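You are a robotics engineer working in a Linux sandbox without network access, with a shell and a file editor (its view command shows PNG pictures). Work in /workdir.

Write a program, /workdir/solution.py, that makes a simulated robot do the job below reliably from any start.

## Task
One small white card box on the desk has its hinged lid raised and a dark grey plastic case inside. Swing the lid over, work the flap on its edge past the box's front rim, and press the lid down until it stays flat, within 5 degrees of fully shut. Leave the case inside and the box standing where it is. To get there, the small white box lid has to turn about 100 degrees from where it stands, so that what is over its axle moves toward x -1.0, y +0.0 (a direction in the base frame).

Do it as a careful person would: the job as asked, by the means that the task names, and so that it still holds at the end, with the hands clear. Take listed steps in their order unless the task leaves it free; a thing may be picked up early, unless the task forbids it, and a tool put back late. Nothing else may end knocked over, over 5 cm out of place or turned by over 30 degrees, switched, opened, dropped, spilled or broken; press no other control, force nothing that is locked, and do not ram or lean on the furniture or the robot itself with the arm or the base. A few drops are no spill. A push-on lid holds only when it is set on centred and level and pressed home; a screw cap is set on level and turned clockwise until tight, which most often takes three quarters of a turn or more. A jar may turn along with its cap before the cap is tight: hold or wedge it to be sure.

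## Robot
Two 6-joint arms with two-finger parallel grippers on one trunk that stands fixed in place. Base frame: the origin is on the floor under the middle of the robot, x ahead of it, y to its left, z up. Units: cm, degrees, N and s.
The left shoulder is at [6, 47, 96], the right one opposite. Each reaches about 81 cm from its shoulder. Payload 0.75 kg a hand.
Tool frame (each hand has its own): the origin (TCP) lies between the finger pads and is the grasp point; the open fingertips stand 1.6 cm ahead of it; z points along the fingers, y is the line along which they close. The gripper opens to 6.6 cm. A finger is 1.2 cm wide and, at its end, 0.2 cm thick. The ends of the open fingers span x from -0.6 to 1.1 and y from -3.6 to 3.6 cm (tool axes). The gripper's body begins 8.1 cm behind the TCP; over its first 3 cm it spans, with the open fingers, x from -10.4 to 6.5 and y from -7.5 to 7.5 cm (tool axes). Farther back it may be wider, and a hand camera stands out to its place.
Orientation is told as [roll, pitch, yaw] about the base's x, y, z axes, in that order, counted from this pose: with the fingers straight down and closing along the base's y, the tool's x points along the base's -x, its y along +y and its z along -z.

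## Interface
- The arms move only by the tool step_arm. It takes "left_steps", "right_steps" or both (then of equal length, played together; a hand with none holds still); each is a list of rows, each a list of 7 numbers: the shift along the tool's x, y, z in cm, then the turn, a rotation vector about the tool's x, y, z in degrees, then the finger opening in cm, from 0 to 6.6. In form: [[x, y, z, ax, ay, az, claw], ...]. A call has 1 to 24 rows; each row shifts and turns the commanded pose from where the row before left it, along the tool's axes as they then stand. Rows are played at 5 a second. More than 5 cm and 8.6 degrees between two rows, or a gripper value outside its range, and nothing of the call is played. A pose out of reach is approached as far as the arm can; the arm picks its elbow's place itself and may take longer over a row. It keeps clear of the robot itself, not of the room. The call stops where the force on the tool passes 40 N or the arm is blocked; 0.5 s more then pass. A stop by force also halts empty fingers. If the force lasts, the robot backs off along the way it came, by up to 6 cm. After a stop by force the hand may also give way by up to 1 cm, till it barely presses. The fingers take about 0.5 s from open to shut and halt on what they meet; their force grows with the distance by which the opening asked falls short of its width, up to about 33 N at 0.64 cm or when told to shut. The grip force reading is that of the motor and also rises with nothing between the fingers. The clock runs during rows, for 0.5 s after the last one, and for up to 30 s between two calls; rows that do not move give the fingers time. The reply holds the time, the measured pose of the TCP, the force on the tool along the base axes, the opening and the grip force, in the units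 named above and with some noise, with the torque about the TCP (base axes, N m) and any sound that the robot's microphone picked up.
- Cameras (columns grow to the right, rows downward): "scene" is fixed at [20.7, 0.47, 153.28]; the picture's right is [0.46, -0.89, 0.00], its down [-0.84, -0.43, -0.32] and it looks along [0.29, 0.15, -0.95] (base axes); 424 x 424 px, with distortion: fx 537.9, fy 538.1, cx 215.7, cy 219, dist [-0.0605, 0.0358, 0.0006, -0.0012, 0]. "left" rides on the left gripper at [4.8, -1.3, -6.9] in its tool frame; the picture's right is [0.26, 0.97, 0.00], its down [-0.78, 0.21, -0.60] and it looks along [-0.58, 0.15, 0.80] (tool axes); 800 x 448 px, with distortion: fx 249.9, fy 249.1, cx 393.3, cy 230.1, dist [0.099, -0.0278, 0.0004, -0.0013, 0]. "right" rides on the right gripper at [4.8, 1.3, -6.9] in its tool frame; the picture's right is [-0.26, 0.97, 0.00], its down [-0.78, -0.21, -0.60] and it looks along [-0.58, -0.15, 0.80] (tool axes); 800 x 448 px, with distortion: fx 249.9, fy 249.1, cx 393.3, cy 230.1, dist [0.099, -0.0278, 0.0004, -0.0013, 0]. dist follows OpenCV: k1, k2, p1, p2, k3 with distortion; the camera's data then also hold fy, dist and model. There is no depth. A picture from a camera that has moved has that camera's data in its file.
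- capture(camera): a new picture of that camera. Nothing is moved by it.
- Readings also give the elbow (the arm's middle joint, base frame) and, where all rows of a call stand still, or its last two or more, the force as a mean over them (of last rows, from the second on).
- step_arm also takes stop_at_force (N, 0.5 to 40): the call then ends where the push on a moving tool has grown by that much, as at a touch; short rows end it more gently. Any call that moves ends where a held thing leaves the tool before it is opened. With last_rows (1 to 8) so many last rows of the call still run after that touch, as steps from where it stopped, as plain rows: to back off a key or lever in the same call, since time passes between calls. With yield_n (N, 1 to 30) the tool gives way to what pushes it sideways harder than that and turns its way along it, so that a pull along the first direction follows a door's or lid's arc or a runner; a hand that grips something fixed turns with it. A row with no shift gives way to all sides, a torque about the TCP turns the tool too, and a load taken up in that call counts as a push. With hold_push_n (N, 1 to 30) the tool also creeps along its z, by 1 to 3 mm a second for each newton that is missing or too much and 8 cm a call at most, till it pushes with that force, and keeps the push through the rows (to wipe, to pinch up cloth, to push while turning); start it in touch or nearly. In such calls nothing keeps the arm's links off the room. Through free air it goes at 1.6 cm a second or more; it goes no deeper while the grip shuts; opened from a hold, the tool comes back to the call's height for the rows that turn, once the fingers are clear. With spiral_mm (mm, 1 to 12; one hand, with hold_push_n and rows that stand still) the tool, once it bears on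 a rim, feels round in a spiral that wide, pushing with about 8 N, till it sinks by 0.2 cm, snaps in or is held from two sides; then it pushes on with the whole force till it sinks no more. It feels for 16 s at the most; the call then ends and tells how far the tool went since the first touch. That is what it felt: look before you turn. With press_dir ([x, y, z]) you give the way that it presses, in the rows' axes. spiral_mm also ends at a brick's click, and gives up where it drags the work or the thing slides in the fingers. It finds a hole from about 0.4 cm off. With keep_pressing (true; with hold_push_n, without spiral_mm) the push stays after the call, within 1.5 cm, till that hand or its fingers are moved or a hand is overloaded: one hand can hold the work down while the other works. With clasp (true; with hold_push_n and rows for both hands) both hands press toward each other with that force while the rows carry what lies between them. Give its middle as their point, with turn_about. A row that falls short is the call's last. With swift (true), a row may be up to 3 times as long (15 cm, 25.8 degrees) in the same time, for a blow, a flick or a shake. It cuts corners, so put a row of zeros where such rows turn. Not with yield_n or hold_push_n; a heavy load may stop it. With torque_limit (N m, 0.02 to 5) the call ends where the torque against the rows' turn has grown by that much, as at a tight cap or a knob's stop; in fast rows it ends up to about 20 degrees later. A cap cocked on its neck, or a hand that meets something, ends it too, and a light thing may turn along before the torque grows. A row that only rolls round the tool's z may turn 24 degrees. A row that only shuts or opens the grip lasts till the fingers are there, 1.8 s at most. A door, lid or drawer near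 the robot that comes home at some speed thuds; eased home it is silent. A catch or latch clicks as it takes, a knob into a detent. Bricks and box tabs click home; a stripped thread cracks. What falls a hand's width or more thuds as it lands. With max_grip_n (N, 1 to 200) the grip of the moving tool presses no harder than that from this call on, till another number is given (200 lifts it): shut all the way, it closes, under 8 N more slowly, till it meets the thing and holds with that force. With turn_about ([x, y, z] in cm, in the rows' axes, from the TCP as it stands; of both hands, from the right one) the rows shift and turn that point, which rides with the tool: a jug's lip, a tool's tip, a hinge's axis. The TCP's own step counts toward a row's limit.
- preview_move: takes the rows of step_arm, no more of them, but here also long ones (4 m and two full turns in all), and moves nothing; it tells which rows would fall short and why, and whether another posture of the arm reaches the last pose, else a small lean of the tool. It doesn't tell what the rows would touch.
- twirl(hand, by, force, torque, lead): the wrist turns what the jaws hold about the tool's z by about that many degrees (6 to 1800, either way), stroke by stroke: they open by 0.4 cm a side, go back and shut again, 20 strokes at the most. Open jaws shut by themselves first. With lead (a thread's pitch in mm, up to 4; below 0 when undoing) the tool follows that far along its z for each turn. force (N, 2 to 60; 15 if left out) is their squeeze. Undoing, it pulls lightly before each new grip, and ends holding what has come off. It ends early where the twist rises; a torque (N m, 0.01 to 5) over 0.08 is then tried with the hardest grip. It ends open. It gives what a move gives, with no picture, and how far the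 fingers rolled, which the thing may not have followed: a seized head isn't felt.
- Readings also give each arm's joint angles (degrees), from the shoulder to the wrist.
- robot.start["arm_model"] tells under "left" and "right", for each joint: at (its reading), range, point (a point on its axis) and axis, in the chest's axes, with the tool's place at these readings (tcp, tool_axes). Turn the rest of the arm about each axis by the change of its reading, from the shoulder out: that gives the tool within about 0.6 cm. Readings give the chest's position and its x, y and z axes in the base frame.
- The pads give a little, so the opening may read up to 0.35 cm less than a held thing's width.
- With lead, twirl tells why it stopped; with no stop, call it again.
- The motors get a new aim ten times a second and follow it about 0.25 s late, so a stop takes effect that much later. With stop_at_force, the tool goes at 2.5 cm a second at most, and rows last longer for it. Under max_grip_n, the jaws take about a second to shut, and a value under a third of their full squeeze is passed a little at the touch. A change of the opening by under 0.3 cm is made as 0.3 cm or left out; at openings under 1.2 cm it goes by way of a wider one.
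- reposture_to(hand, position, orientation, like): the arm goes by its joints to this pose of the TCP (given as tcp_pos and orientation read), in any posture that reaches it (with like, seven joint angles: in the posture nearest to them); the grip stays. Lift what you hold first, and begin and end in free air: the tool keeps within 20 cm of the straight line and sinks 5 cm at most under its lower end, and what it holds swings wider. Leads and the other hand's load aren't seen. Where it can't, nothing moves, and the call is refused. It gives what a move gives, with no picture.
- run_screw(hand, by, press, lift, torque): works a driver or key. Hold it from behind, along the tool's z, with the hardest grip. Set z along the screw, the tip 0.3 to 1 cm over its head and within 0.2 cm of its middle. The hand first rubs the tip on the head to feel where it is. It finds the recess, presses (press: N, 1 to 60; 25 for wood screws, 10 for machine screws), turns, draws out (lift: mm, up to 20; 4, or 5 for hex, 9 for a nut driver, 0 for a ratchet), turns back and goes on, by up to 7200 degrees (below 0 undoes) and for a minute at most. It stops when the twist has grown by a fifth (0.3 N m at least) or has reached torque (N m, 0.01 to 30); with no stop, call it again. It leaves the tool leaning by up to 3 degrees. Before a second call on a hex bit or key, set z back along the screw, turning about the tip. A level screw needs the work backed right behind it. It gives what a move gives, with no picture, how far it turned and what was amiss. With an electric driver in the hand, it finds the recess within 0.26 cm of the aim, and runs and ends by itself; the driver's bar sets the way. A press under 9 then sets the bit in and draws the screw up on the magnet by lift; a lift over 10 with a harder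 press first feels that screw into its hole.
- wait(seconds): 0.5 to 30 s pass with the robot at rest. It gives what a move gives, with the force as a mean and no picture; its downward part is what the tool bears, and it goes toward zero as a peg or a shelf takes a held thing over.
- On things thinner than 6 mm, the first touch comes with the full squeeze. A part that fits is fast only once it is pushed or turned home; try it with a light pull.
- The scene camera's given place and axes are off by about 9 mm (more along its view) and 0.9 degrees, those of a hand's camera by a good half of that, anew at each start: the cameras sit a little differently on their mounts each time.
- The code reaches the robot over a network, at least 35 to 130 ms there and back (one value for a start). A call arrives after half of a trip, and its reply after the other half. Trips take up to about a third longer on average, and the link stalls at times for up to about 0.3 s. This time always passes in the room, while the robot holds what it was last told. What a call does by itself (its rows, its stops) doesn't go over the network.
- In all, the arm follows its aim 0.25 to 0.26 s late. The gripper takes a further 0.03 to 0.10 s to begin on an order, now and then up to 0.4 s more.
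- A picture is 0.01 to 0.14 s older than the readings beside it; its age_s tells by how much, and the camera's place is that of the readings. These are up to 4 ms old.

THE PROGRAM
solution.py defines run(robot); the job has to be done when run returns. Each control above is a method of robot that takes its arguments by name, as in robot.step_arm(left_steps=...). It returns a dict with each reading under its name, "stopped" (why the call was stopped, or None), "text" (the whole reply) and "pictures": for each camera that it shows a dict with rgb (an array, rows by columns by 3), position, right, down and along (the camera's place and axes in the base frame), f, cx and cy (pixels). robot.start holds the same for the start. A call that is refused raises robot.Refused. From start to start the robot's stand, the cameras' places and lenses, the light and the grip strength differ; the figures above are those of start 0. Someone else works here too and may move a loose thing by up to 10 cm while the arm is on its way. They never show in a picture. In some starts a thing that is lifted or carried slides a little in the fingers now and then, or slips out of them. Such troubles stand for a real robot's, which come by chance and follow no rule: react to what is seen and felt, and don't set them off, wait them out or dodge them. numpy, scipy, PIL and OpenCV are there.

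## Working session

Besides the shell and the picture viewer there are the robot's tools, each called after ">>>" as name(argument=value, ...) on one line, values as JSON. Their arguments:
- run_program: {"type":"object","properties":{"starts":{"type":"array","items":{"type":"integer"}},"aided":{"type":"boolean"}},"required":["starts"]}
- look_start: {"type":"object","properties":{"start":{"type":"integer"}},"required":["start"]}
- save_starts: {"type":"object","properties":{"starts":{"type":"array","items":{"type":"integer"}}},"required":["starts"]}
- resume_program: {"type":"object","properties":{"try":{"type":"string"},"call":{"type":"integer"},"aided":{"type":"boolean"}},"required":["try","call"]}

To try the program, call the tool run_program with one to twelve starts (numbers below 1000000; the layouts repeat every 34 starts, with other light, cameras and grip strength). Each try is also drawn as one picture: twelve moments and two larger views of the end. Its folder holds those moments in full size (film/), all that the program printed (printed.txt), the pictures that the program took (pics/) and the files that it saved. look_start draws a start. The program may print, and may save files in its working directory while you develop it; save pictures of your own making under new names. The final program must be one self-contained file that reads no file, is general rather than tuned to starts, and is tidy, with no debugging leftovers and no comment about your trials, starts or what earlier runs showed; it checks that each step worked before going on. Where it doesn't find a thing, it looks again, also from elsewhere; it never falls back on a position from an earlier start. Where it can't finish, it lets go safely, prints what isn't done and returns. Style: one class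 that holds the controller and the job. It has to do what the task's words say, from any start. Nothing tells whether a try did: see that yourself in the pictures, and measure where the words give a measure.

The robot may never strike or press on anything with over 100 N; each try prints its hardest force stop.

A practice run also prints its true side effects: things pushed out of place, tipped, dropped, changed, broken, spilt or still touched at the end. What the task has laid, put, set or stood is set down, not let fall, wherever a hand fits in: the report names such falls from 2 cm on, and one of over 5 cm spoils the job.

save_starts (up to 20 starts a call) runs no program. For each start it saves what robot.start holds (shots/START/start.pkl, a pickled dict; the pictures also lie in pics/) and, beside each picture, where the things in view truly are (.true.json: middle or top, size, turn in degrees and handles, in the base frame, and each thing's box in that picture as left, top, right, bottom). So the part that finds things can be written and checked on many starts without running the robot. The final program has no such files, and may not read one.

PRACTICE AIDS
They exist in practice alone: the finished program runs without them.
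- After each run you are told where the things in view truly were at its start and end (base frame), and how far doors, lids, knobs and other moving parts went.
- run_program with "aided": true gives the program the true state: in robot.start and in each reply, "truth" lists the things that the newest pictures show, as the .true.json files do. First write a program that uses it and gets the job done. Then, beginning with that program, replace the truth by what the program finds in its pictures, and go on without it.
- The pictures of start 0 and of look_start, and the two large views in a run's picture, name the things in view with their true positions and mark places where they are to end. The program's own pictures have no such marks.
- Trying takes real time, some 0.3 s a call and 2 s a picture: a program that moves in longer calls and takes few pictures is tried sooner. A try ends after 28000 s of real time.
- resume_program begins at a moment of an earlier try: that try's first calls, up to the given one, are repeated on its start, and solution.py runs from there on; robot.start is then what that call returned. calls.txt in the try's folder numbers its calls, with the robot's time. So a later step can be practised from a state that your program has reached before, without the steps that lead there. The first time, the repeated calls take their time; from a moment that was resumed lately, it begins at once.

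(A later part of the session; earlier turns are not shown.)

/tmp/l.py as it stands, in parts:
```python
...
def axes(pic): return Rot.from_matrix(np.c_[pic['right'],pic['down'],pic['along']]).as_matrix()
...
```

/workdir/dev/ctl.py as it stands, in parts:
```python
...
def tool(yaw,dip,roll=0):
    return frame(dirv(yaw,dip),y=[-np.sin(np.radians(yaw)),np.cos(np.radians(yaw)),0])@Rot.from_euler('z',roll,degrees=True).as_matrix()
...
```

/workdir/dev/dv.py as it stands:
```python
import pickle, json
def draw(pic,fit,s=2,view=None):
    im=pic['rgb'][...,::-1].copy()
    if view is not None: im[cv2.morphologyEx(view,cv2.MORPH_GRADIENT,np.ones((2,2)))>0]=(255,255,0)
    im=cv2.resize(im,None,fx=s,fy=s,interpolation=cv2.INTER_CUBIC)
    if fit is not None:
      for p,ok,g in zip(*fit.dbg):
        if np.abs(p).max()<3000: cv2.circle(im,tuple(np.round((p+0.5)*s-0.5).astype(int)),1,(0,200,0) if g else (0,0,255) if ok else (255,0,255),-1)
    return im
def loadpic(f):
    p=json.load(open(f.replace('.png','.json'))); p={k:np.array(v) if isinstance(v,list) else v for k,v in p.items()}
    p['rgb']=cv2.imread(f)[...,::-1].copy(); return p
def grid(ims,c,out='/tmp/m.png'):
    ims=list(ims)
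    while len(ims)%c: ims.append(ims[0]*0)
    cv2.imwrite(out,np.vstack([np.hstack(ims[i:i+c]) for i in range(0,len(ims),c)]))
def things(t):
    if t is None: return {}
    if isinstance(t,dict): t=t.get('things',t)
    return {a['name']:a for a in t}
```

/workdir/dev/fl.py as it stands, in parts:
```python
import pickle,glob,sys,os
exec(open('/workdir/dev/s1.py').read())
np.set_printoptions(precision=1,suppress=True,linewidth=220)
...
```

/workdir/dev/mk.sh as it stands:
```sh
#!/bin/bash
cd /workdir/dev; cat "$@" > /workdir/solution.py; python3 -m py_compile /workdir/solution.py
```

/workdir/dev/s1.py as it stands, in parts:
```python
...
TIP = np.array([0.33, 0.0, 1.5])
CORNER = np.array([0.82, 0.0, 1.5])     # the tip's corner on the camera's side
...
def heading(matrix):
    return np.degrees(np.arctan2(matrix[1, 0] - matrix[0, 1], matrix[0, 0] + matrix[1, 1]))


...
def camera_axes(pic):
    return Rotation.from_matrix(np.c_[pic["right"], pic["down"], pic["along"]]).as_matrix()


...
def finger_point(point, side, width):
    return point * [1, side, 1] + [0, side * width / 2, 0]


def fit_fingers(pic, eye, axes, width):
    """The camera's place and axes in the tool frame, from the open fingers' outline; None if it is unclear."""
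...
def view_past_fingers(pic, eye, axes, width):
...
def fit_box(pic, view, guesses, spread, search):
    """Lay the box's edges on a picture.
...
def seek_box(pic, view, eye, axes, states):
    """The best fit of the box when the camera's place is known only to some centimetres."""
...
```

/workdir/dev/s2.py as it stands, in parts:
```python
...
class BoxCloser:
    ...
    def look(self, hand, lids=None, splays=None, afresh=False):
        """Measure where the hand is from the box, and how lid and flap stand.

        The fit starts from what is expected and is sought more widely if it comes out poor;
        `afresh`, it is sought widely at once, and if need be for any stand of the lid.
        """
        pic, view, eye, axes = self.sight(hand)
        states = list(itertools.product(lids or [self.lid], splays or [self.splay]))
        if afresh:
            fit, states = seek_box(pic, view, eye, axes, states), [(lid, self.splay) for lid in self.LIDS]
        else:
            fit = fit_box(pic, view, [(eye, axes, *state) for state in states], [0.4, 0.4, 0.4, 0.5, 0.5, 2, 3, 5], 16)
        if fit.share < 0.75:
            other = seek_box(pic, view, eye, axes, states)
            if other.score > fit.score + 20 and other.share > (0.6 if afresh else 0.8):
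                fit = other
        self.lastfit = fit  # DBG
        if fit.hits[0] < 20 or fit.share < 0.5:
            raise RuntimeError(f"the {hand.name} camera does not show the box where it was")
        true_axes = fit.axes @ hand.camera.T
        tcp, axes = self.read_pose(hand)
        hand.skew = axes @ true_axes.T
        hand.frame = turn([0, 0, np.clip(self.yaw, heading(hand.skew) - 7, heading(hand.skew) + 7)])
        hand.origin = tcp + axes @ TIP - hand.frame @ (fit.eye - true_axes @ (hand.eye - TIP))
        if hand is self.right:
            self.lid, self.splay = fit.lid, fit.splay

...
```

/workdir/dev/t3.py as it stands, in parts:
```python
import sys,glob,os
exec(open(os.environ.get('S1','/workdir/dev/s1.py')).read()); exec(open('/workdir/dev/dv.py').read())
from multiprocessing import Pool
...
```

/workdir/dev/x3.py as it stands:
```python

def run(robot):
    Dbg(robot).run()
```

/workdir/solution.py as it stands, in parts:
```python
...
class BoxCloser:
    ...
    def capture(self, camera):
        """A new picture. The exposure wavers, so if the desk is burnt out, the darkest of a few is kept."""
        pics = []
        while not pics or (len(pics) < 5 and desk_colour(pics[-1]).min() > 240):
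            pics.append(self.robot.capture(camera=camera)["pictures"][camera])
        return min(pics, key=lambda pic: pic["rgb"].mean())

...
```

View /tmp/m.png

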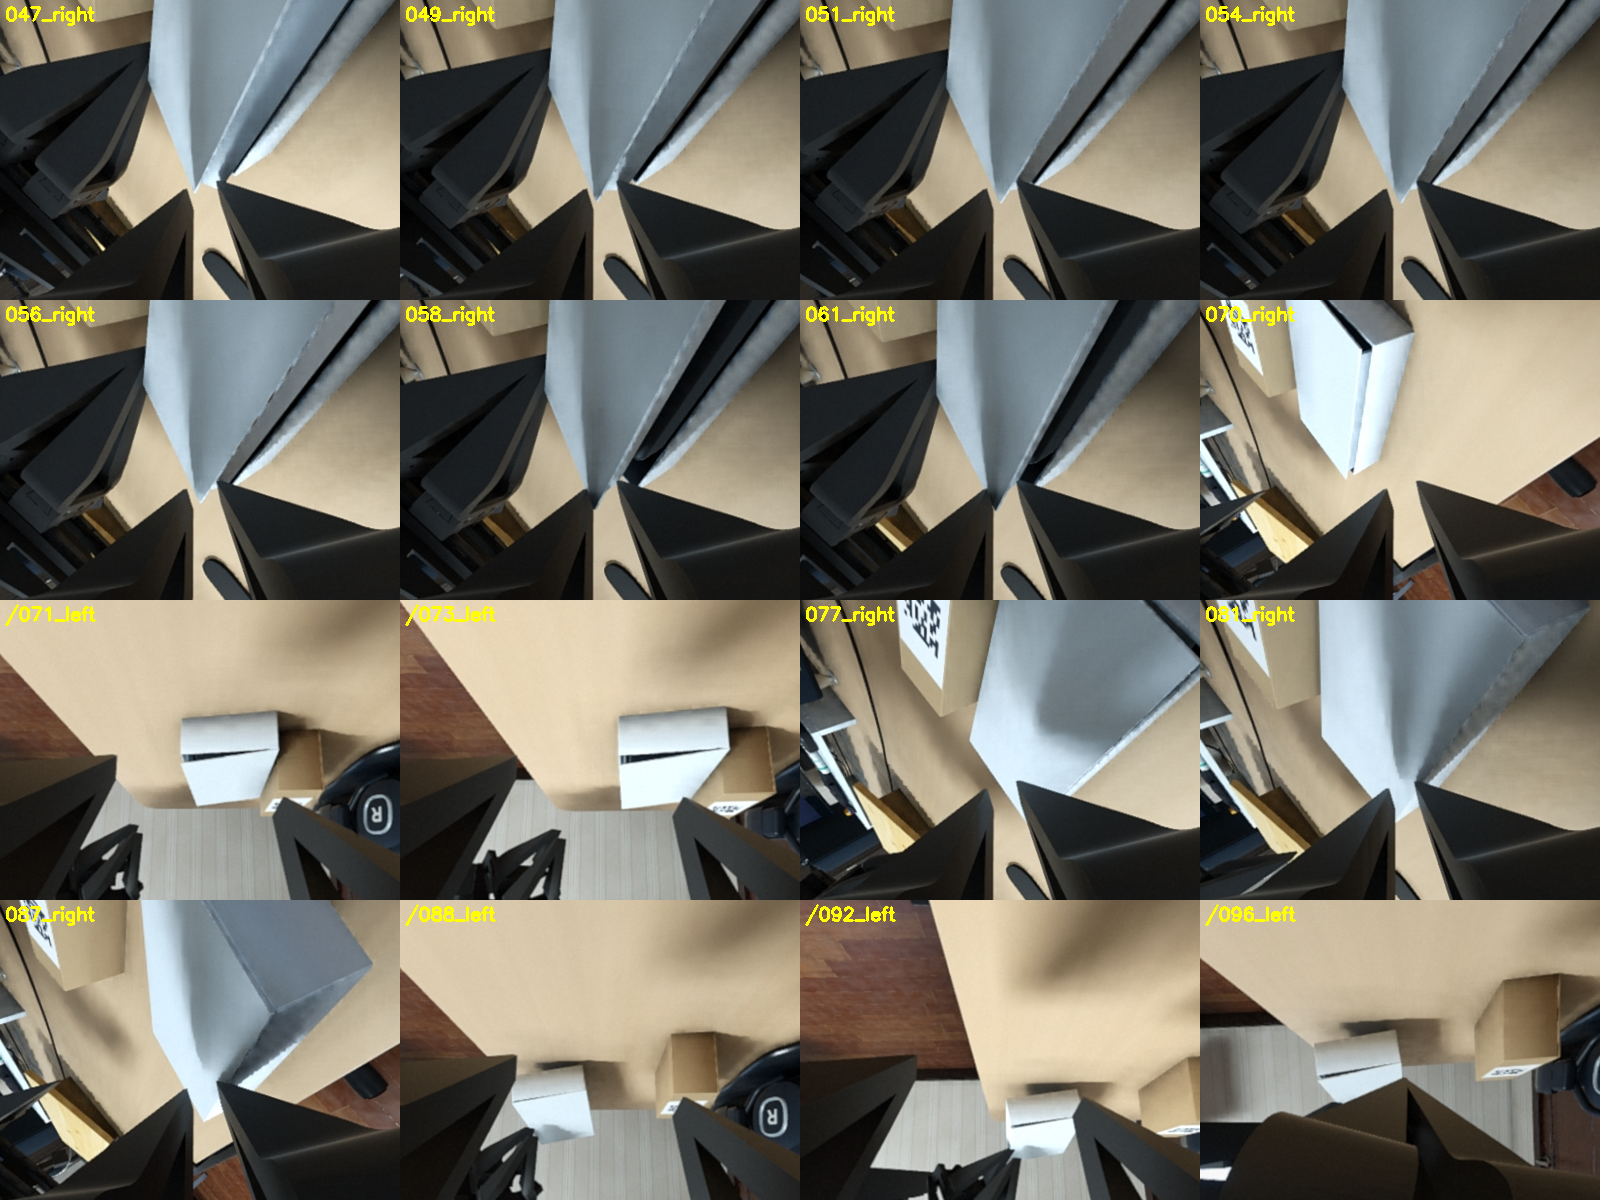

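```bash
cd /workdir; cp solution.py dev/final_v1.py; dev/mk.sh s1.py s2.py dv.py dbg.py x3.py; cat runs/033_start2052/pics/077_right.json | tr -d ' \n' | cut -c1-700; echo; ls runs/033_start2049/pics | grep png | tr '\n' ' '
```

```text
{"position":[48.55,-3.03,80.41],"right":[-0.6385,-0.2519,-0.7272],"down":[-0.7602,0.3538,0.5449],"along":[0.1199,0.9007,-0.4175],"f":249.9,"cx":393.3,"cy":230.1,"fy":249.1,"dist":[0.099,-0.0278,0.0004,-0.0013,0],"model":"radial","age_s":0.104}

000_left.png 000_right.png 000_scene.png 003_scene.png 005_right.png 008_left.png 010_right.png 014_left.png 017_right.png 018_left.png 023_left.png 027_right.png 029_right.png 033_left.png 035_right.png 037_right.png 040_right.png 042_right.png 044_right.png 047_right.png 049_right.png 051_right.png 054_right.png 056_right.png 065_right.png 066_left.png 069_left.png 074_left.png 076_right.png 078_right.png 081_right.png 083_right.png 085_right.png 088_right.png 090_right.png 092_right.png 095_right.png 097_right.png 099_right.png 102_right.png 104_right.png 113_scene.png 116_scene.png 119_scene.png 122_scene.png 
```

>>> run_program(starts=[2052,2049], aided=true)

```text
start 2052: the program ran to its end; ended at 109 s after 76 calls; force stops 0; side effects: none; picture: runs/034_start2052/film.png
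truly, at the start (base frame, cm): small white box lid middle [54.0, 6.1, 76.4], turned to 99.6 degrees (shut 0.0, open 150.0); small white box tuck flap middle [54.1, 6.1, 79.5], turned to -36.6 degrees (shut -40.0, open 20.0); board case middle [50.5, 6.0, 72.0], turned -90.0 degrees; small white box middle [50.4, 6.0, 71.9], turned -90.0 degrees; brown camera box middle [55.5, 5.1, 73.0], turned -91.0 degrees; brown camera box lid middle [57.0, 5.1, 73.0], turned to -0.0 degrees (shut 0.0, open 150.0); right ear cup middle [66.7, 3.1, 75.6], turned to 0.0 degrees (shut 0.0, open 25.0); headphones middle [69.6, -3.9, 74.4], turned -90.0 degrees; left ear cup middle [72.5, 3.1, 75.6], turned to -0.0 degrees (shut 0.0, open -25.0); desk crank middle [40.7, 9.6, 60.2], turned to -0.0 degrees (shut 0.0, open 14400.0); right speaker grille middle [81.1, 28.3, 84.9], turned -91.0 degrees; computer mouse middle [45.8, 35.5, 59.0], turned -77.0 degrees; headphone pouch middle [74.5, 0.8, 71.2], turned -90.0 degrees; mouse mat middle [48.9, 35.4, 56.9], turned -90.0 degrees
truly, at the end (base frame, cm): small white box lid middle [50.6, 6.2, 73.3], turned to -0.0 degrees (shut 0.0, open 150.0); small white box middle [50.6, 6.2, 71.9], turned -90.0 degrees; brown camera box middle [55.5, 5.1, 73.0], turned -91.0 degrees; brown camera box lid middle [57.0, 5.1, 73.0], turned to -0.0 degrees (shut 0.0, open 150.0); computer mouse middle [45.8, 35.5, 59.0], turned -77.0 degrees; desk crank middle [40.7, 9.6, 60.2], turned to -0.0 degrees (shut 0.0, open 14400.0); right key middle [39.6, 47.0, 59.3], slid to -0.0 (shut 0.0, open 0.4)
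truly, parts that move: small white box lid turns from 0 (shut) to 150 (open) degrees: 99.6 at the start, -0 to 99.6 on the way, -0 at the end; small white box tuck flap turns from -40 (shut) to 20 (open) degrees: -36.6 at the start, -36.9 to 20 on the way, -0.2 at the end; brown camera box lid turns from 0 (shut) to 150 (open) degrees: -0 at the start, -0 to -0 on the way, -0 at the end; right ear cup turns from 0 (shut) to 25 (open) degrees: 0 at the start, 0 to 0 on the way, 0 at the end; left ear cup turns from 0 (shut) to -25 (open) degrees: -0 at the start, -0 to -0 on the way, -0 at the end; desk crank turns from 0 (shut) to 14400 (open) degrees: -0 at the start, -0 to -0 on the way, -0 at the end; right key slides from 0 (shut) to 4 (open) mm: -0 at the start, -0 to -0 on the way, -0 at the end; Up key slides from 0 (shut) to 4 (open) mm: -0 at the start, -0 to -0 on the way, -0 at the end
right stance 1; right stance 1; left stance 1; surve  100.0/37 (99.6/-36.6); swing  20.4/39 (20.2/-36.9); tuck_  13.2/-20 (13.6/20.0); [ ([72, 132, 0], [76, 132, 1]) ([71, 99, 2], [75, 99, 42]) ] surve  6.8/-3 (5.9/4.1); surve  0.3/-3 (-0.0/-0.2); The box is shut: its flap is inside and its lid 0.3 degrees from flat.

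start 2049: the program ran to its end; ended at 110 s after 76 calls; force stops 0; side effects: none; picture: runs/034_start2049/film.png
truly, at the start (base frame, cm): small white box lid middle [54.0, 6.1, 76.4], turned to 99.6 degrees (shut 0.0, open 150.0); small white box tuck flap middle [54.1, 6.1, 79.5], turned to -36.6 degrees (shut -40.0, open 20.0); board case middle [50.5, 6.0, 72.0], turned -90.0 degrees; small white box middle [50.4, 6.0, 71.9], turned -90.0 degrees; brown camera box middle [55.5, 5.1, 73.0], turned -91.0 degrees; brown camera box lid middle [57.0, 5.1, 73.0], turned to -0.0 degrees (shut 0.0, open 150.0); right speaker grille middle [81.1, 28.3, 84.9], turned -91.0 degrees; right ear cup middle [66.7, 3.1, 75.6], turned to 0.0 degrees (shut 0.0, open 25.0); computer mouse middle [45.8, 35.5, 59.0], turned -77.0 degrees; wooden writing slope middle [55.7, 62.4, 74.1], turned -89.0 degrees; headphones middle [69.6, -3.9, 74.4], turned -90.0 degrees; desk crank middle [40.7, 9.6, 60.2], turned to -0.0 degrees (shut 0.0, open 14400.0); mouse mat middle [48.9, 35.4, 56.9], turned -90.0 degrees
truly, at the end (base frame, cm): small white box lid middle [50.4, 6.2, 73.3], turned to -0.0 degrees (shut 0.0, open 150.0); small white box middle [50.4, 6.2, 71.9], turned -87.0 degrees; brown camera box middle [55.5, 5.1, 73.0], turned -91.0 degrees; brown camera box lid middle [57.0, 5.1, 73.0], turned to -0.0 degrees (shut 0.0, open 150.0); computer mouse middle [45.8, 35.5, 59.0], turned -77.0 degrees; desk crank middle [40.7, 9.6, 60.2], turned to -0.0 degrees (shut 0.0, open 14400.0)
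truly, parts that move: small white box lid turns from 0 (shut) to 150 (open) degrees: 99.6 at the start, -0 to 99.6 on the way, -0 at the end; small white box tuck flap turns from -40 (shut) to 20 (open) degrees: -36.6 at the start, -36.9 to 4.5 on the way, -0.2 at the end; brown camera box lid turns from 0 (shut) to 150 (open) degrees: -0 at the start, -0 to -0 on the way, -0 at the end; right ear cup turns from 0 (shut) to 25 (open) degrees: 0 at the start, 0 to 0 on the way, 0 at the end; desk crank turns from 0 (shut) to 14400 (open) degrees: -0 at the start, -0 to -0 on the way, -0 at the end; left ear cup turns from 0 (shut) to -25 (open) degrees: -0 at the start, -0 to -0 on the way, -0 at the end; right key slides from 0 (shut) to 4 (open) mm: -0 at the start, -0 to -0 on the way, -0 at the end; Up key slides from 0 (shut) to 4 (open) mm: -0 at the start, -0 to -0 on the way, -0 at the end
right stance 2; right stance 1; surve  99.6/37 (99.6/-36.6); swing  19.2/40 (19.1/-36.9); tuck_  10.4/-19 (9.3/-12.2); [ ([56, 104, 0], [60, 104, 0]) ([56, 71, 0], [59, 71, 40]) ] surve  2.4/-3 (1.4/1.1); surve  0.1/-3 (-0.0/-0.2); The box is shut: its flap is inside and its lid 0.1 degrees from flat.
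```

```bash
cd /workdir; cat > dev/post.py <<'E'
import sys,glob,os
exec(open(os.environ.get('S1','/workdir/dev/s1.py')).read()); exec(open('/workdir/dev/dv.py').read())
np.set_printoptions(precision=2,suppress=True,linewidth=220)
d=sys.argv[1]; box=np.array(eval(sys.argv[2]),float)
def P(n): return loadpic(glob.glob(f'{d}/pics/{n:03d}_right.png')[0])
eye0=np.array([4.8,1.3,-6.9]); cam0=Rotation.from_matrix(np.c_[[-0.26,0.97,0],[-0.78,-0.21,-0.6],[-0.58,-0.15,0.8]]).as_matrix()
p=P(5); E,C=fit_fingers({**p,'rgb':np.maximum(p['rgb'],P(0)['rgb'])},eye0,cam0,6.59); print('mount',E)
NAIL=finger_point(CORNER,1,1.1); prev=None; ims=[]
for a in sys.argv[3:]:
    n,lids,splays=a.split('/'); pic=P(int(n)); states=list(itertools.product(eval(lids+','),eval(splays+',')))
    view=view_past_fingers(pic,E,C,1.1); tool=camera_axes(pic)@cam0.T; tip=pic['position']+tool@(TIP-eye0)
    if prev is None: tp,ta=tip-box,tool
    else: tp,ta=prev[0]+tip-prev[2],prev[1]@prev[3].T@tool
    e,ax=tp+ta@(E-TIP),ta@C
    f=seek_box(pic,view,e,ax,states) if prev is None else fit_box(pic,view,[(e,ax,*s) for s in states],[0.4,0.4,0.4,0.5,0.5,2,3,5],16)
    s=seek_box(pic,view,e,ax,states)
    def nail(f): t=f.axes@C.T; return f.eye+t@(NAIL-E)
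    print(n,'expected',tp+ta@(NAIL-TIP),'fit',nail(f),'lid %.1f sp %.0f'%(f.lid,f.splay),f.hits,f.shown,'%.2f %d'%(f.share,f.score),'yaw %.1f'%heading(tool@C@f.axes.T),'| seek',nail(s),'%.1f %.2f %d'%(s.lid,s.share,s.score))
    t=f.axes@C.T; prev=(f.eye-t@(E-TIP),t,tip,tool)
    im=draw(pic,f,2,view)[:500,400:1200].copy(); cv2.putText(im,n,(5,20),0,0.7,(0,255,255),2); ims.append(im)
grid(ims[-6:],2)
E
python3 dev/post.py runs/033_start2052 50.6,6.2,70.65 70/7/-3 77/7/-3 81/0,1.5,3,4.5/-3; grep -A12 "== press" runs/034_start2052/log.txt | cut -c1-200
```

```text
mount [ 5.04  0.82 -7.11]
70 expected [-6.24 -6.27  5.72] fit [-8.97 -4.12  5.63] lid 6.6 sp -3 [76. 74.  2.] [77. 76.  4.] 0.97 299 yaw -0.1 | seek [-8.97 -4.12  5.63] 6.6 0.97 299
77 expected [-2.5   0.46  4.67] fit [-1.55  0.39  5.18] lid 7.6 sp -3 [45. 64.  0.] [49. 80.  0.] 0.79 189 yaw 0.1 | seek [-1.63  0.35  5.13] 6.3 0.77 185
81 expected [-2.54  0.46  3.03] fit [-2.87  0.47  2.92] lid 0.9 sp -3 [38. 45.  0.] [39. 45.  0.] 0.99 165 yaw -0.3 | seek [-2.86  0.49  2.94] 1.2 0.99 165
== press_lid
t=80.7 r -> [-2.3  0.5  4.4] err [-0.14  0.2  -0.08]   
  #68 r ok  lid 7.4 sp -3 [59 67  0] [67 75  0] at [-2.01  1.34  4.66] d [0.42 0.63 0.34] s -1.36 o -0.60 skew [-0.1 -0.1 -3.8] fits 1 [182] TRUE [50.6, 6.2, 71.9] -90.0 lid 5.9 splay -4.1
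t=84.1 r -> [-2.3  0.5  3.3] err [-0.16 -0.04 -0.05]   
t=86.1 r -> [-2.3   0.5   3.05] err [-0.17 -0.13  0.06]   
  #69 r ok  lid 0.6 sp -3 [38 46  0] [39 47  0] at [-2.66  0.26  2.95] d [-0.2  -0.11 -0.16] s -0.30 o -0.11 skew [-0.3 -0.1 -4.2] fits 1 [169] TRUE [50.5, 6.2, 71.9] -90.0 lid -0.0 splay 0.2
t=88.3 r -> [-2.6  0.4  4.2] err [-0.21 -0.3  -0.64]   
== return_to_posts
t=90.1 r -> [-8.  -3.5  6.5] err [-0.07 -0.05 -0.07]   
t=91.1 l -> [-1. 10.  7.] err [-0.19 -0.04 -0.05]   
== survey
  #77 r ok  lid 0.3 sp -3 [64 62  0] [65 63  0] at [-8.25 -5.03  5.81] d [-0.21 -0.86 -0.25]  skew [-0.2 -1.3 -4.8] fits 8 [162] TRUE [50.6, 6.2, 71.9] -90.0 lid -0.0 splay 0.2
  #79 l ok  lid -0.2 sp -3 [ 48 110   0] [ 50 110   0] at [-1.07  9.94  6.94] d [ 0.07 -0.01  0.03]  skew [ 0.6 -1.3  1.2] fits 8 [174] TRUE [50.6, 6.2, 71.9] -90.0 lid -0.0 splay 0.2
```

View /tmp/m.png

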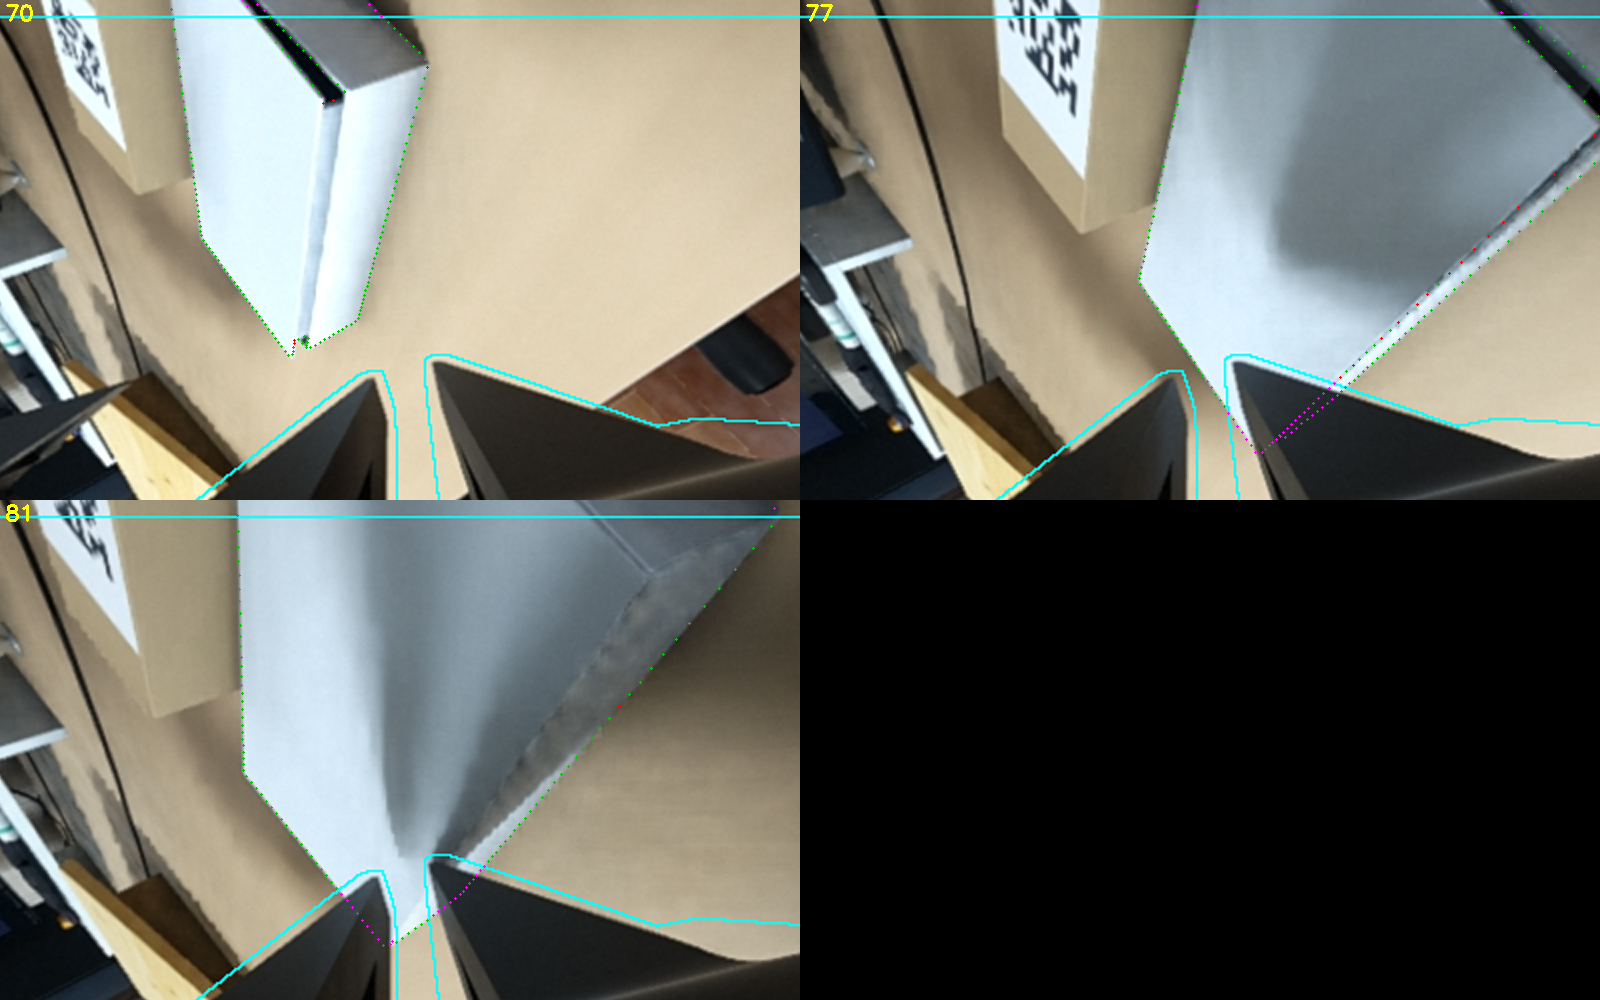

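```bash
cd /workdir; cat > dev/y1.py <<'E'
import numpy as np
from scipy.spatial.transform import Rotation
def tell(d,tag):
    T={a['name']:a for a in d.get('truth',[])} if not isinstance(d.get('truth'),dict) else {a['name']:a for a in d['truth'].get('things',[])}
    b=T.get('small white box',{}); l=T.get('small white box lid',{}); f=T.get('small white box tuck flap',{})
    print(tag,d.get('t'),d['right_tcp_pos'],d['right_force'],d['right_torque'],b.get('centre'),b.get('yaw'),l.get('now'),f.get('now'),[x for x in d.get('text','').split('\n') if 'heard' in x])
def run(robot):
    d=robot.start; tell(d,'start')
    c=robot.capture(camera='right'); tell({**d,'truth':c.get('truth')},'pic')
    R=Rotation.from_euler('xyz',d['right_orientation'],degrees=True).as_matrix()@np.diag([-1.,1,-1])
    for k in range(5):
        d=robot.step_arm(right_steps=[list(R.T@[0,0,0.3])+[0,0,0,1.1]]*2); c=robot.capture(camera='right'); tell({**d,'truth':c.get('truth')},'up')
E
cp dev/y1.py solution.py
```

```text
(no output)
```

>>> resume_program(try="033_start2052", call=66, aided=true)

```text
start 2052: the program ran to its end; ended at 94 s after 11 calls; force stops 0; side effects: none; picture: runs/035_start2052/film.png
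truly, at the start (base frame, cm): small white box lid middle [54.0, 6.1, 76.4], turned to 99.6 degrees (shut 0.0, open 150.0); small white box tuck flap middle [54.1, 6.1, 79.5], turned to -36.6 degrees (shut -40.0, open 20.0); board case middle [50.5, 6.0, 72.0], turned -90.0 degrees; small white box middle [50.4, 6.0, 71.9], turned -90.0 degrees; brown camera box middle [55.5, 5.1, 73.0], turned -91.0 degrees; brown camera box lid middle [57.0, 5.1, 73.0], turned to -0.0 degrees (shut 0.0, open 150.0); right ear cup middle [66.7, 3.1, 75.6], turned to 0.0 degrees (shut 0.0, open 25.0); headphones middle [69.6, -3.9, 74.4], turned -90.0 degrees; left ear cup middle [72.5, 3.1, 75.6], turned to -0.0 degrees (shut 0.0, open -25.0); desk crank middle [40.7, 9.6, 60.2], turned to -0.0 degrees (shut 0.0, open 14400.0); right speaker grille middle [81.1, 28.3, 84.9], turned -91.0 degrees; computer mouse middle [45.8, 35.5, 59.0], turned -77.0 degrees; headphone pouch middle [74.5, 0.8, 71.2], turned -90.0 degrees; mouse mat middle [48.9, 35.4, 56.9], turned -90.0 degrees
truly, at the end (base frame, cm): small white box lid middle [51.1, 5.9, 73.3], turned to -0.0 degrees (shut 0.0, open 150.0); small white box tuck flap middle [48.3, 5.8, 72.7], turned to -0.2 degrees (shut -40.0, open 20.0); board case middle [51.0, 5.9, 72.0], turned -87.0 degrees; small white box middle [51.1, 5.9, 71.9], turned -87.0 degrees; brown camera box middle [55.6, 5.1, 73.0], turned -88.0 degrees; brown camera box lid middle [57.1, 5.2, 73.0], turned to -0.0 degrees (shut 0.0, open 150.0); desk crank middle [40.7, 9.6, 60.2], turned to -0.0 degrees (shut 0.0, open 14400.0); right ear cup middle [66.7, 3.1, 75.6], turned to 0.0 degrees (shut 0.0, open 25.0); headphones middle [69.6, -3.9, 74.4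], turned -90.0 degrees; left ear cup middle [72.5, 3.1, 75.6], turned to -0.0 degrees (shut 0.0, open -25.0); computer mouse middle [45.8, 35.5, 59.0], turned -77.0 degrees; headphone pouch middle [74.5, 0.8, 71.2], turned -90.0 degrees; mouse mat middle [48.9, 35.4, 56.9], turned -90.0 degrees; right speaker grille middle [81.1, 28.3, 84.9], turned -91.0 degrees; right key middle [39.6, 47.0, 59.3], slid to -0.0 (shut 0.0, open 0.4); Up key middle [41.5, 48.9, 59.4], slid to -0.0 (shut 0.0, open 0.4)
truly, parts that move: small white box lid turns from 0 (shut) to 150 (open) degrees: 99.6 at the start, -0 to 99.6 on the way, -0 at the end; small white box tuck flap turns from -40 (shut) to 20 (open) degrees: -36.6 at the start, -36.9 to 20 on the way, -0.2 at the end; brown camera box lid turns from 0 (shut) to 150 (open) degrees: -0 at the start, -0 to -0 on the way, -0 at the end; right ear cup turns from 0 (shut) to 25 (open) degrees: 0 at the start, 0 to 0 on the way, 0 at the end; left ear cup turns from 0 (shut) to -25 (open) degrees: -0 at the start, -0 to -0 on the way, -0 at the end; desk crank turns from 0 (shut) to 14400 (open) degrees: -0 at the start, -0 to -0 on the way, -0 at the end; right key slides from 0 (shut) to 4 (open) mm: -0 at the start, -0 to -0 on the way, -0 at the end; Up key slides from 0 (shut) to 4 (open) mm: -0 at the start, -0 to -0 on the way, -0 at the end
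start 88.2 [48.71, 4.58, 74.67] [1.6, 3.3, 0.3] [-0.12, -0.16, -0.14] [50.8, 5.9, 71.9] -86.0 -0.0 -0.2 []
pic 88.2 [48.71, 4.58, 74.67] [1.6, 3.3, 0.3] [-0.12, -0.16, -0.14] [50.8, 5.9, 71.9] -86.0 -0.0 -0.2 []
up 89.2 [48.58, 4.54, 74.57] [3.3, 4.3, -1.7] [0.19, -0.13, 0.22] [50.8, 5.9, 71.9] -86.0 -0.0 -0.2 []
up 90.3 [48.28, 4.21, 74.15] [2.7, 4.3, -5.0] [0.24, 0.04, 0.31] [51.1, 5.9, 71.9] -87.0 -0.0 -0.2 []
up 91.4 [48.03, 3.92, 73.72] [5.8, 7.8, -11.8] [0.24, -0.02, 0.28] [51.1, 5.9, 71.9] -87.0 -0.0 -0.2 []
up 92.5 [47.92, 3.81, 73.58] [6.4, 11.6, -15.2] [0.25, -0.02, 0.26] [51.1, 5.9, 71.9] -87.0 -0.0 -0.2 []
up 93.6 [47.92, 3.84, 74.11] [6.0, 9.2, -13.8] [0.25, -0.05, 0.29] [51.1, 5.9, 71.9] -87.0 -0.0 -0.2 []
```

>>> resume_program(try="033_start2052", call=65, aided=true)

```text
start 2052: the program ran to its end; ended at 92 s after 11 calls; force stops 0; side effects: none; picture: runs/036_start2052/film.png
truly, at the start (base frame, cm): small white box lid middle [54.0, 6.1, 76.4], turned to 99.6 degrees (shut 0.0, open 150.0); small white box tuck flap middle [54.1, 6.1, 79.5], turned to -36.6 degrees (shut -40.0, open 20.0); board case middle [50.5, 6.0, 72.0], turned -90.0 degrees; small white box middle [50.4, 6.0, 71.9], turned -90.0 degrees; brown camera box middle [55.5, 5.1, 73.0], turned -91.0 degrees; brown camera box lid middle [57.0, 5.1, 73.0], turned to -0.0 degrees (shut 0.0, open 150.0); right ear cup middle [66.7, 3.1, 75.6], turned to 0.0 degrees (shut 0.0, open 25.0); headphones middle [69.6, -3.9, 74.4], turned -90.0 degrees; left ear cup middle [72.5, 3.1, 75.6], turned to -0.0 degrees (shut 0.0, open -25.0); desk crank middle [40.7, 9.6, 60.2], turned to -0.0 degrees (shut 0.0, open 14400.0); right speaker grille middle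 [81.1, 28.3, 84.9], turned -91.0 degrees; computer mouse middle [45.8, 35.5, 59.0], turned -77.0 degrees; headphone pouch middle [74.5, 0.8, 71.2], turned -90.0 degrees; mouse mat middle [48.9, 35.4, 56.9], turned -90.0 degrees
truly, at the end (base frame, cm): small white box lid middle [50.9, 5.9, 73.3], turned to -0.0 degrees (shut 0.0, open 150.0); small white box tuck flap middle [48.2, 5.8, 72.7], turned to -0.2 degrees (shut -40.0, open 20.0); board case middle [51.0, 5.9, 72.0], turned -87.0 degrees; small white box middle [50.9, 5.9, 71.9], turned -87.0 degrees; brown camera box middle [55.6, 5.1, 73.0], turned -88.0 degrees; brown camera box lid middle [57.1, 5.1, 73.0], turned to -0.0 degrees (shut 0.0, open 150.0); desk crank middle [40.7, 9.6, 60.2], turned to -0.0 degrees (shut 0.0, open 14400.0); right ear cup middle [66.7, 3.1, 75.6], turned to 0.0 degrees (shut 0.0, open 25.0); headphones middle [69.6, -3.9, 74.4], turned -90.0 degrees; left ear cup middle [72.5, 3.1, 75.6], turned to -0.0 degrees (shut 0.0, open -25.0); computer mouse middle [45.8, 35.5, 59.0], turned -77.0 degrees; headphone pouch middle [74.5, 0.8, 71.2], turned -90.0 degrees; mouse mat middle [48.9, 35.4, 56.9], turned -90.0 degrees; right speaker grille middle [81.1, 28.3, 84.9], turned -91.0 degrees; right key middle [39.6, 47.0, 59.3], slid to -0.0 (shut 0.0, open 0.4); Up key middle [41.5, 48.9, 59.4], slid to -0.0 (shut 0.0, open 0.4)
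truly, parts that move: small white box lid turns from 0 (shut) to 150 (open) degrees: 99.6 at the start, -0 to 99.6 on the way, -0 at the end; small white box tuck flap turns from -40 (shut) to 20 (open) degrees: -36.6 at the start, -36.9 to 20 on the way, -0.2 at the end; brown camera box lid turns from 0 (shut) to 150 (open) degrees: -0 at the start, -0 to -0 on the way, -0 at the end; right ear cup turns from 0 (shut) to 25 (open) degrees: 0 at the start, 0 to 0 on the way, 0 at the end; left ear cup turns from 0 (shut) to -25 (open) degrees: -0 at the start, -0 to -0 on the way, -0 at the end; desk crank turns from 0 (shut) to 14400 (open) degrees: -0 at the start, -0 to -0 on the way, -0 at the end; right key slides from 0 (shut) to 4 (open) mm: -0 at the start, -0 to -0 on the way, -0 at the end; Up key slides from 0 (shut) to 4 (open) mm: -0 at the start, -0 to -0 on the way, -0 at the end
start 86.2 [48.77, 4.59, 74.75] [-0.9, -0.6, 6.0] [-0.22, -0.07, -0.32] [50.8, 5.9, 71.9] -86.0 -0.0 -0.2 ['heard: thud']
pic 86.2 [48.77, 4.59, 74.75] [-0.9, -0.6, 6.0] [-0.22, -0.07, -0.32] [50.8, 5.9, 71.9] -86.0 -0.0 -0.2 ['heard: thud']
up 87.2 [48.67, 4.51, 74.65] [2.9, 9.4, -5.0] [-0.26, -0.18, -0.23] [50.8, 5.9, 71.9] -86.0 -0.0 -0.2 []
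up 88.3 [48.35, 4.38, 74.43] [3.2, 6.3, -6.0] [0.21, -0.02, 0.3] [50.9, 5.9, 71.9] -87.0 -0.0 -0.2 []
up 89.4 [48.09, 4.04, 73.92] [6.1, 9.7, -12.6] [0.27, -0.01, 0.3] [50.9, 5.9, 71.9] -87.0 -0.0 -0.2 []
up 90.6 [47.91, 3.85, 73.74] [4.6, 8.9, -14.3] [0.25, -0.02, 0.27] [50.9, 5.9, 71.9] -87.0 -0.0 -0.2 []
up 91.6 [47.96, 3.93, 74.4] [5.0, 10.3, -14.6] [0.21, -0.04, 0.25] [50.9, 5.9, 71.9] -87.0 -0.0 -0.2 []
```

View /workdir/runs/035_start2052/film.png

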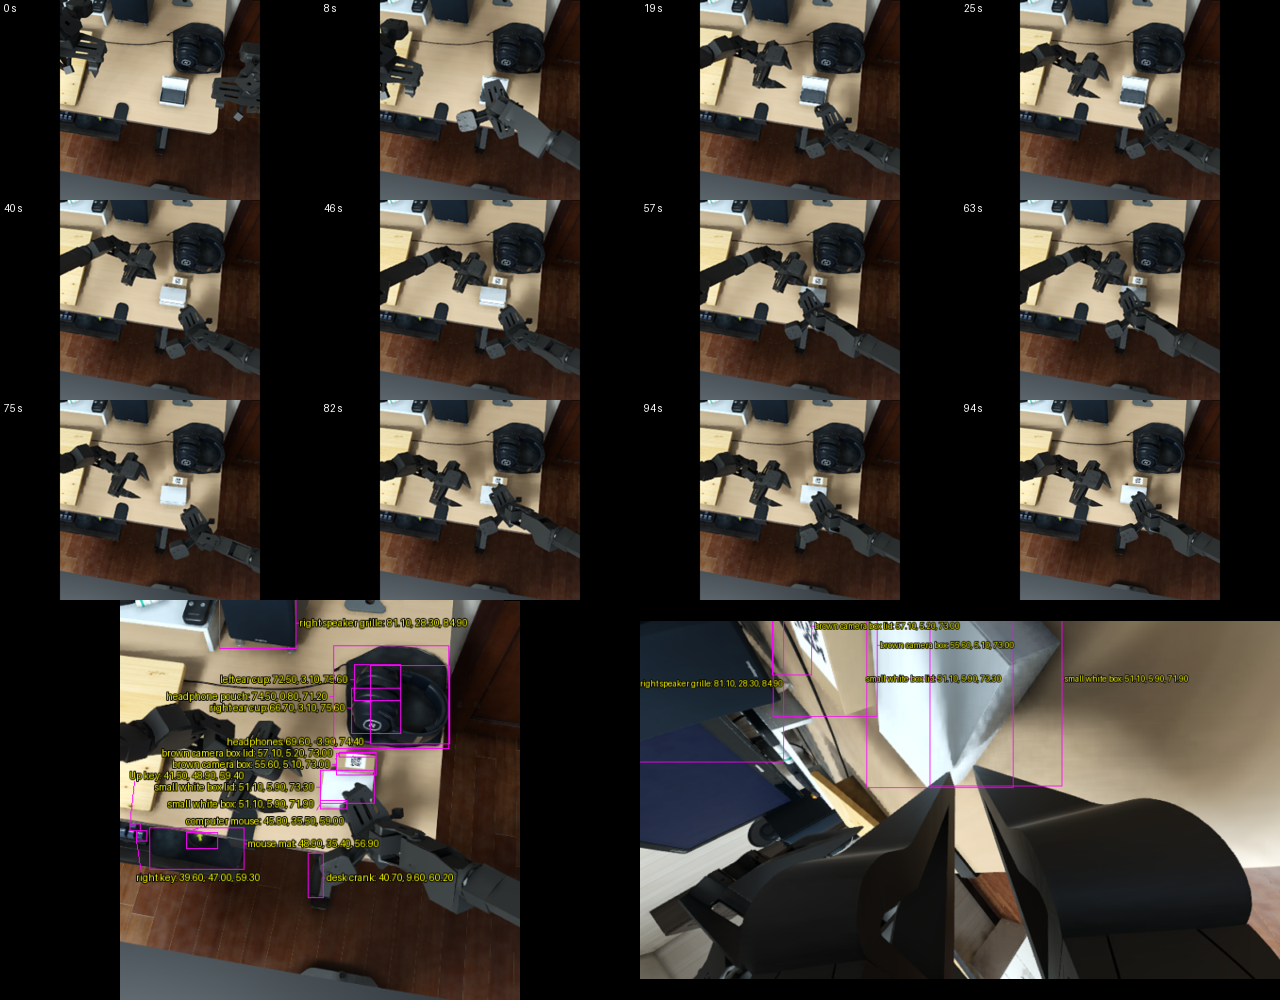

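```bash
cd /workdir; ls runs/035_start2052/pics runs/035_start2052/film | tr '\n' ' '; sed -i "s/d\['right_torque'\],/d['right_torque'],d['right_joint angles'],d['right_orientation'],d['right_gripper_width'],d['right_grasp_force'],/" dev/y1.py; cp dev/y1.py solution.py; python3 - <<'E'
import pickle
s=pickle.load(open('/workdir/shots/0/start.pkl','rb')); print(s['arm_model']['right']['range'])
E
```

```text
runs/035_start2052/film: 00_0s.png 01_8s.png 02_19s.png 03_25s.png 04_40s.png 05_46s.png 06_57s.png 07_63s.png 08_75s.png 09_82s.png 10_94s.png 11_94s.png  runs/035_start2052/pics: 082_right.json 082_right.png 084_right.json 084_right.png 086_right.json 086_right.png 088_right.json 088_right.png 090_right.json 090_right.png 093_right.json 093_right.png [[-175.0, 175.0], [-104.0, 70.0], [0.0, 0.0], [2.0, 178.0], [-175.0, 175.0], [-105.0, 126.0], [-175.0, 175.0]]
```

>>> resume_program(try="033_start2052", call=66, aided=true)

```text
start 2052: the program ran to its end; ended at 94 s after 11 calls; force stops 0; side effects: none; picture: runs/037_start2052/film.png
truly, at the start (base frame, cm): small white box lid middle [54.0, 6.1, 76.4], turned to 99.6 degrees (shut 0.0, open 150.0); small white box tuck flap middle [54.1, 6.1, 79.5], turned to -36.6 degrees (shut -40.0, open 20.0); board case middle [50.5, 6.0, 72.0], turned -90.0 degrees; small white box middle [50.4, 6.0, 71.9], turned -90.0 degrees; brown camera box middle [55.5, 5.1, 73.0], turned -91.0 degrees; brown camera box lid middle [57.0, 5.1, 73.0], turned to -0.0 degrees (shut 0.0, open 150.0); right ear cup middle [66.7, 3.1, 75.6], turned to 0.0 degrees (shut 0.0, open 25.0); headphones middle [69.6, -3.9, 74.4], turned -90.0 degrees; left ear cup middle [72.5, 3.1, 75.6], turned to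 -0.0 degrees (shut 0.0, open -25.0); desk crank middle [40.7, 9.6, 60.2], turned to -0.0 degrees (shut 0.0, open 14400.0); right speaker grille middle [81.1, 28.3, 84.9], turned -91.0 degrees; computer mouse middle [45.8, 35.5, 59.0], turned -77.0 degrees; headphone pouch middle [74.5, 0.8, 71.2], turned -90.0 degrees; mouse mat middle [48.9, 35.4, 56.9], turned -90.0 degrees
truly, at the end (base frame, cm): small white box lid middle [51.1, 5.9, 73.3], turned to -0.0 degrees (shut 0.0, open 150.0); small white box middle [51.1, 5.9, 71.9], turned -88.0 degrees; brown camera box middle [55.6, 5.1, 73.0], turned -88.0 degrees; brown camera box lid middle [57.1, 5.1, 73.0], turned to -0.0 degrees (shut 0.0, open 150.0); desk crank middle [40.7, 9.6, 60.2], turned to -0.0 degrees (shut 0.0, open 14400.0); right ear cup middle [66.7, 3.1, 75.6], turned to 0.0 degrees (shut 0.0, open 25.0); headphones middle [69.6, -3.9, 74.4], turned -90.0 degrees; left ear cup middle [72.5, 3.1, 75.6], turned to -0.0 degrees (shut 0.0, open -25.0); computer mouse middle [45.8, 35.5, 59.0], turned -77.0 degrees; headphone pouch middle [74.5, 0.8, 71.2], turned -90.0 degrees; mouse mat middle [48.9, 35.4, 56.9], turned -90.0 degrees; right speaker grille middle [81.1, 28.3, 84.9], turned -91.0 degrees; right key middle [39.6, 47.0, 59.3], slid to -0.0 (shut 0.0, open 0.4); Up key middle [41.5, 48.9, 59.4], slid to -0.0 (shut 0.0, open 0.4); down key middle [39.6, 48.9, 59.3], slid to -0.0 (shut 0.0, open 0.4); left key middle [39.6, 50.8, 59.3], slid to -0.0 (shut 0.0, open 0.4)
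truly, parts that move: small white box lid turns from 0 (shut) to 150 (open) degrees: 99.6 at the start, -0 to 99.6 on the way, -0 at the end; small white box tuck flap turns from -40 (shut) to 20 (open) degrees: -36.6 at the start, -36.6 to -36.6 on the way, -36.6 at the end; brown camera box lid turns from 0 (shut) to 150 (open) degrees: -0 at the start, -0 to -0 on the way, -0 at the end; right ear cup turns from 0 (shut) to 25 (open) degrees: 0 at the start, 0 to 0 on the way, 0 at the end; left ear cup turns from 0 (shut) to -25 (open) degrees: -0 at the start, -0 to -0 on the way, -0 at the end; desk crank turns from 0 (shut) to 14400 (open) degrees: -0 at the start, -0 to -0 on the way, -0 at the end; right key slides from 0 (shut) to 4 (open) mm: -0 at the start, -0 to -0 on the way, -0 at the end; Up key slides from 0 (shut) to 4 (open) mm: -0 at the start, -0 to -0 on the way, -0 at the end
start 88.2 [48.71, 4.58, 74.67] [1.6, 3.3, 0.3] [-0.12, -0.16, -0.14] [52.5, 58.6, 0.0, 70.2, -68.6, 7.7, -16.3] [-48.8, 0.7, 133.7] 0.99 0.1 [50.8, 5.9, 71.9] -86.0 -0.0 None []
pic 88.2 [48.71, 4.58, 74.67] [1.6, 3.3, 0.3] [-0.12, -0.16, -0.14] [52.5, 58.6, 0.0, 70.2, -68.6, 7.7, -16.3] [-48.8, 0.7, 133.7] 0.99 0.1 [50.8, 5.9, 71.9] -86.0 -0.0 None []
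up 89.2 [48.6, 4.54, 74.57] [4.2, 5.5, -2.8] [0.16, -0.13, 0.19] [52.5, 58.5, 0.0, 70.2, -64.6, 7.7, -20.2] [-48.3, 0.5, 133.7] 0.96 0.0 [50.8, 5.9, 71.9] -86.0 -0.0 None []
up 90.3 [48.27, 4.2, 74.13] [2.7, 4.5, -5.3] [0.24, 0.04, 0.3] [52.6, 58.3, 0.0, 70.9, -61.5, 8.0, -23.0] [-47.3, 0.5, 133.5] 1.14 0.1 [51.1, 5.9, 71.9] -88.0 -0.0 None []
up 91.4 [48.06, 3.95, 73.77] [6.0, 8.4, -12.1] [0.24, -0.02, 0.28] [52.6, 58.3, 0.0, 71.3, -57.9, 8.3, -26.7] [-46.4, 0.7, 133.6] 1.14 0.2 [51.1, 5.9, 71.9] -88.0 -0.0 None []
up 92.5 [47.92, 3.8, 73.58] [6.1, 10.8, -14.6] [0.25, -0.02, 0.26] [52.6, 58.3, 0.0, 71.4, -54.0, 8.6, -30.7] [-45.6, 0.8, 133.6] 1.14 0.0 [51.1, 5.9, 71.9] -88.0 -0.0 None []
up 93.5 [47.94, 3.85, 74.13] [6.0, 9.1, -13.7] [0.25, -0.05, 0.29] [52.6, 57.6, 0.0, 71.4, -50.1, 9.1, -34.6] [-45.5, 0.8, 133.7] 1.14 0.1 [51.1, 5.9, 71.9] -88.0 -0.0 None []
```

```bash
cd /workdir; sed -i 's/range(5)/range(0)/' dev/y1.py; cp dev/y1.py solution.py
```

```text
(no output)
```

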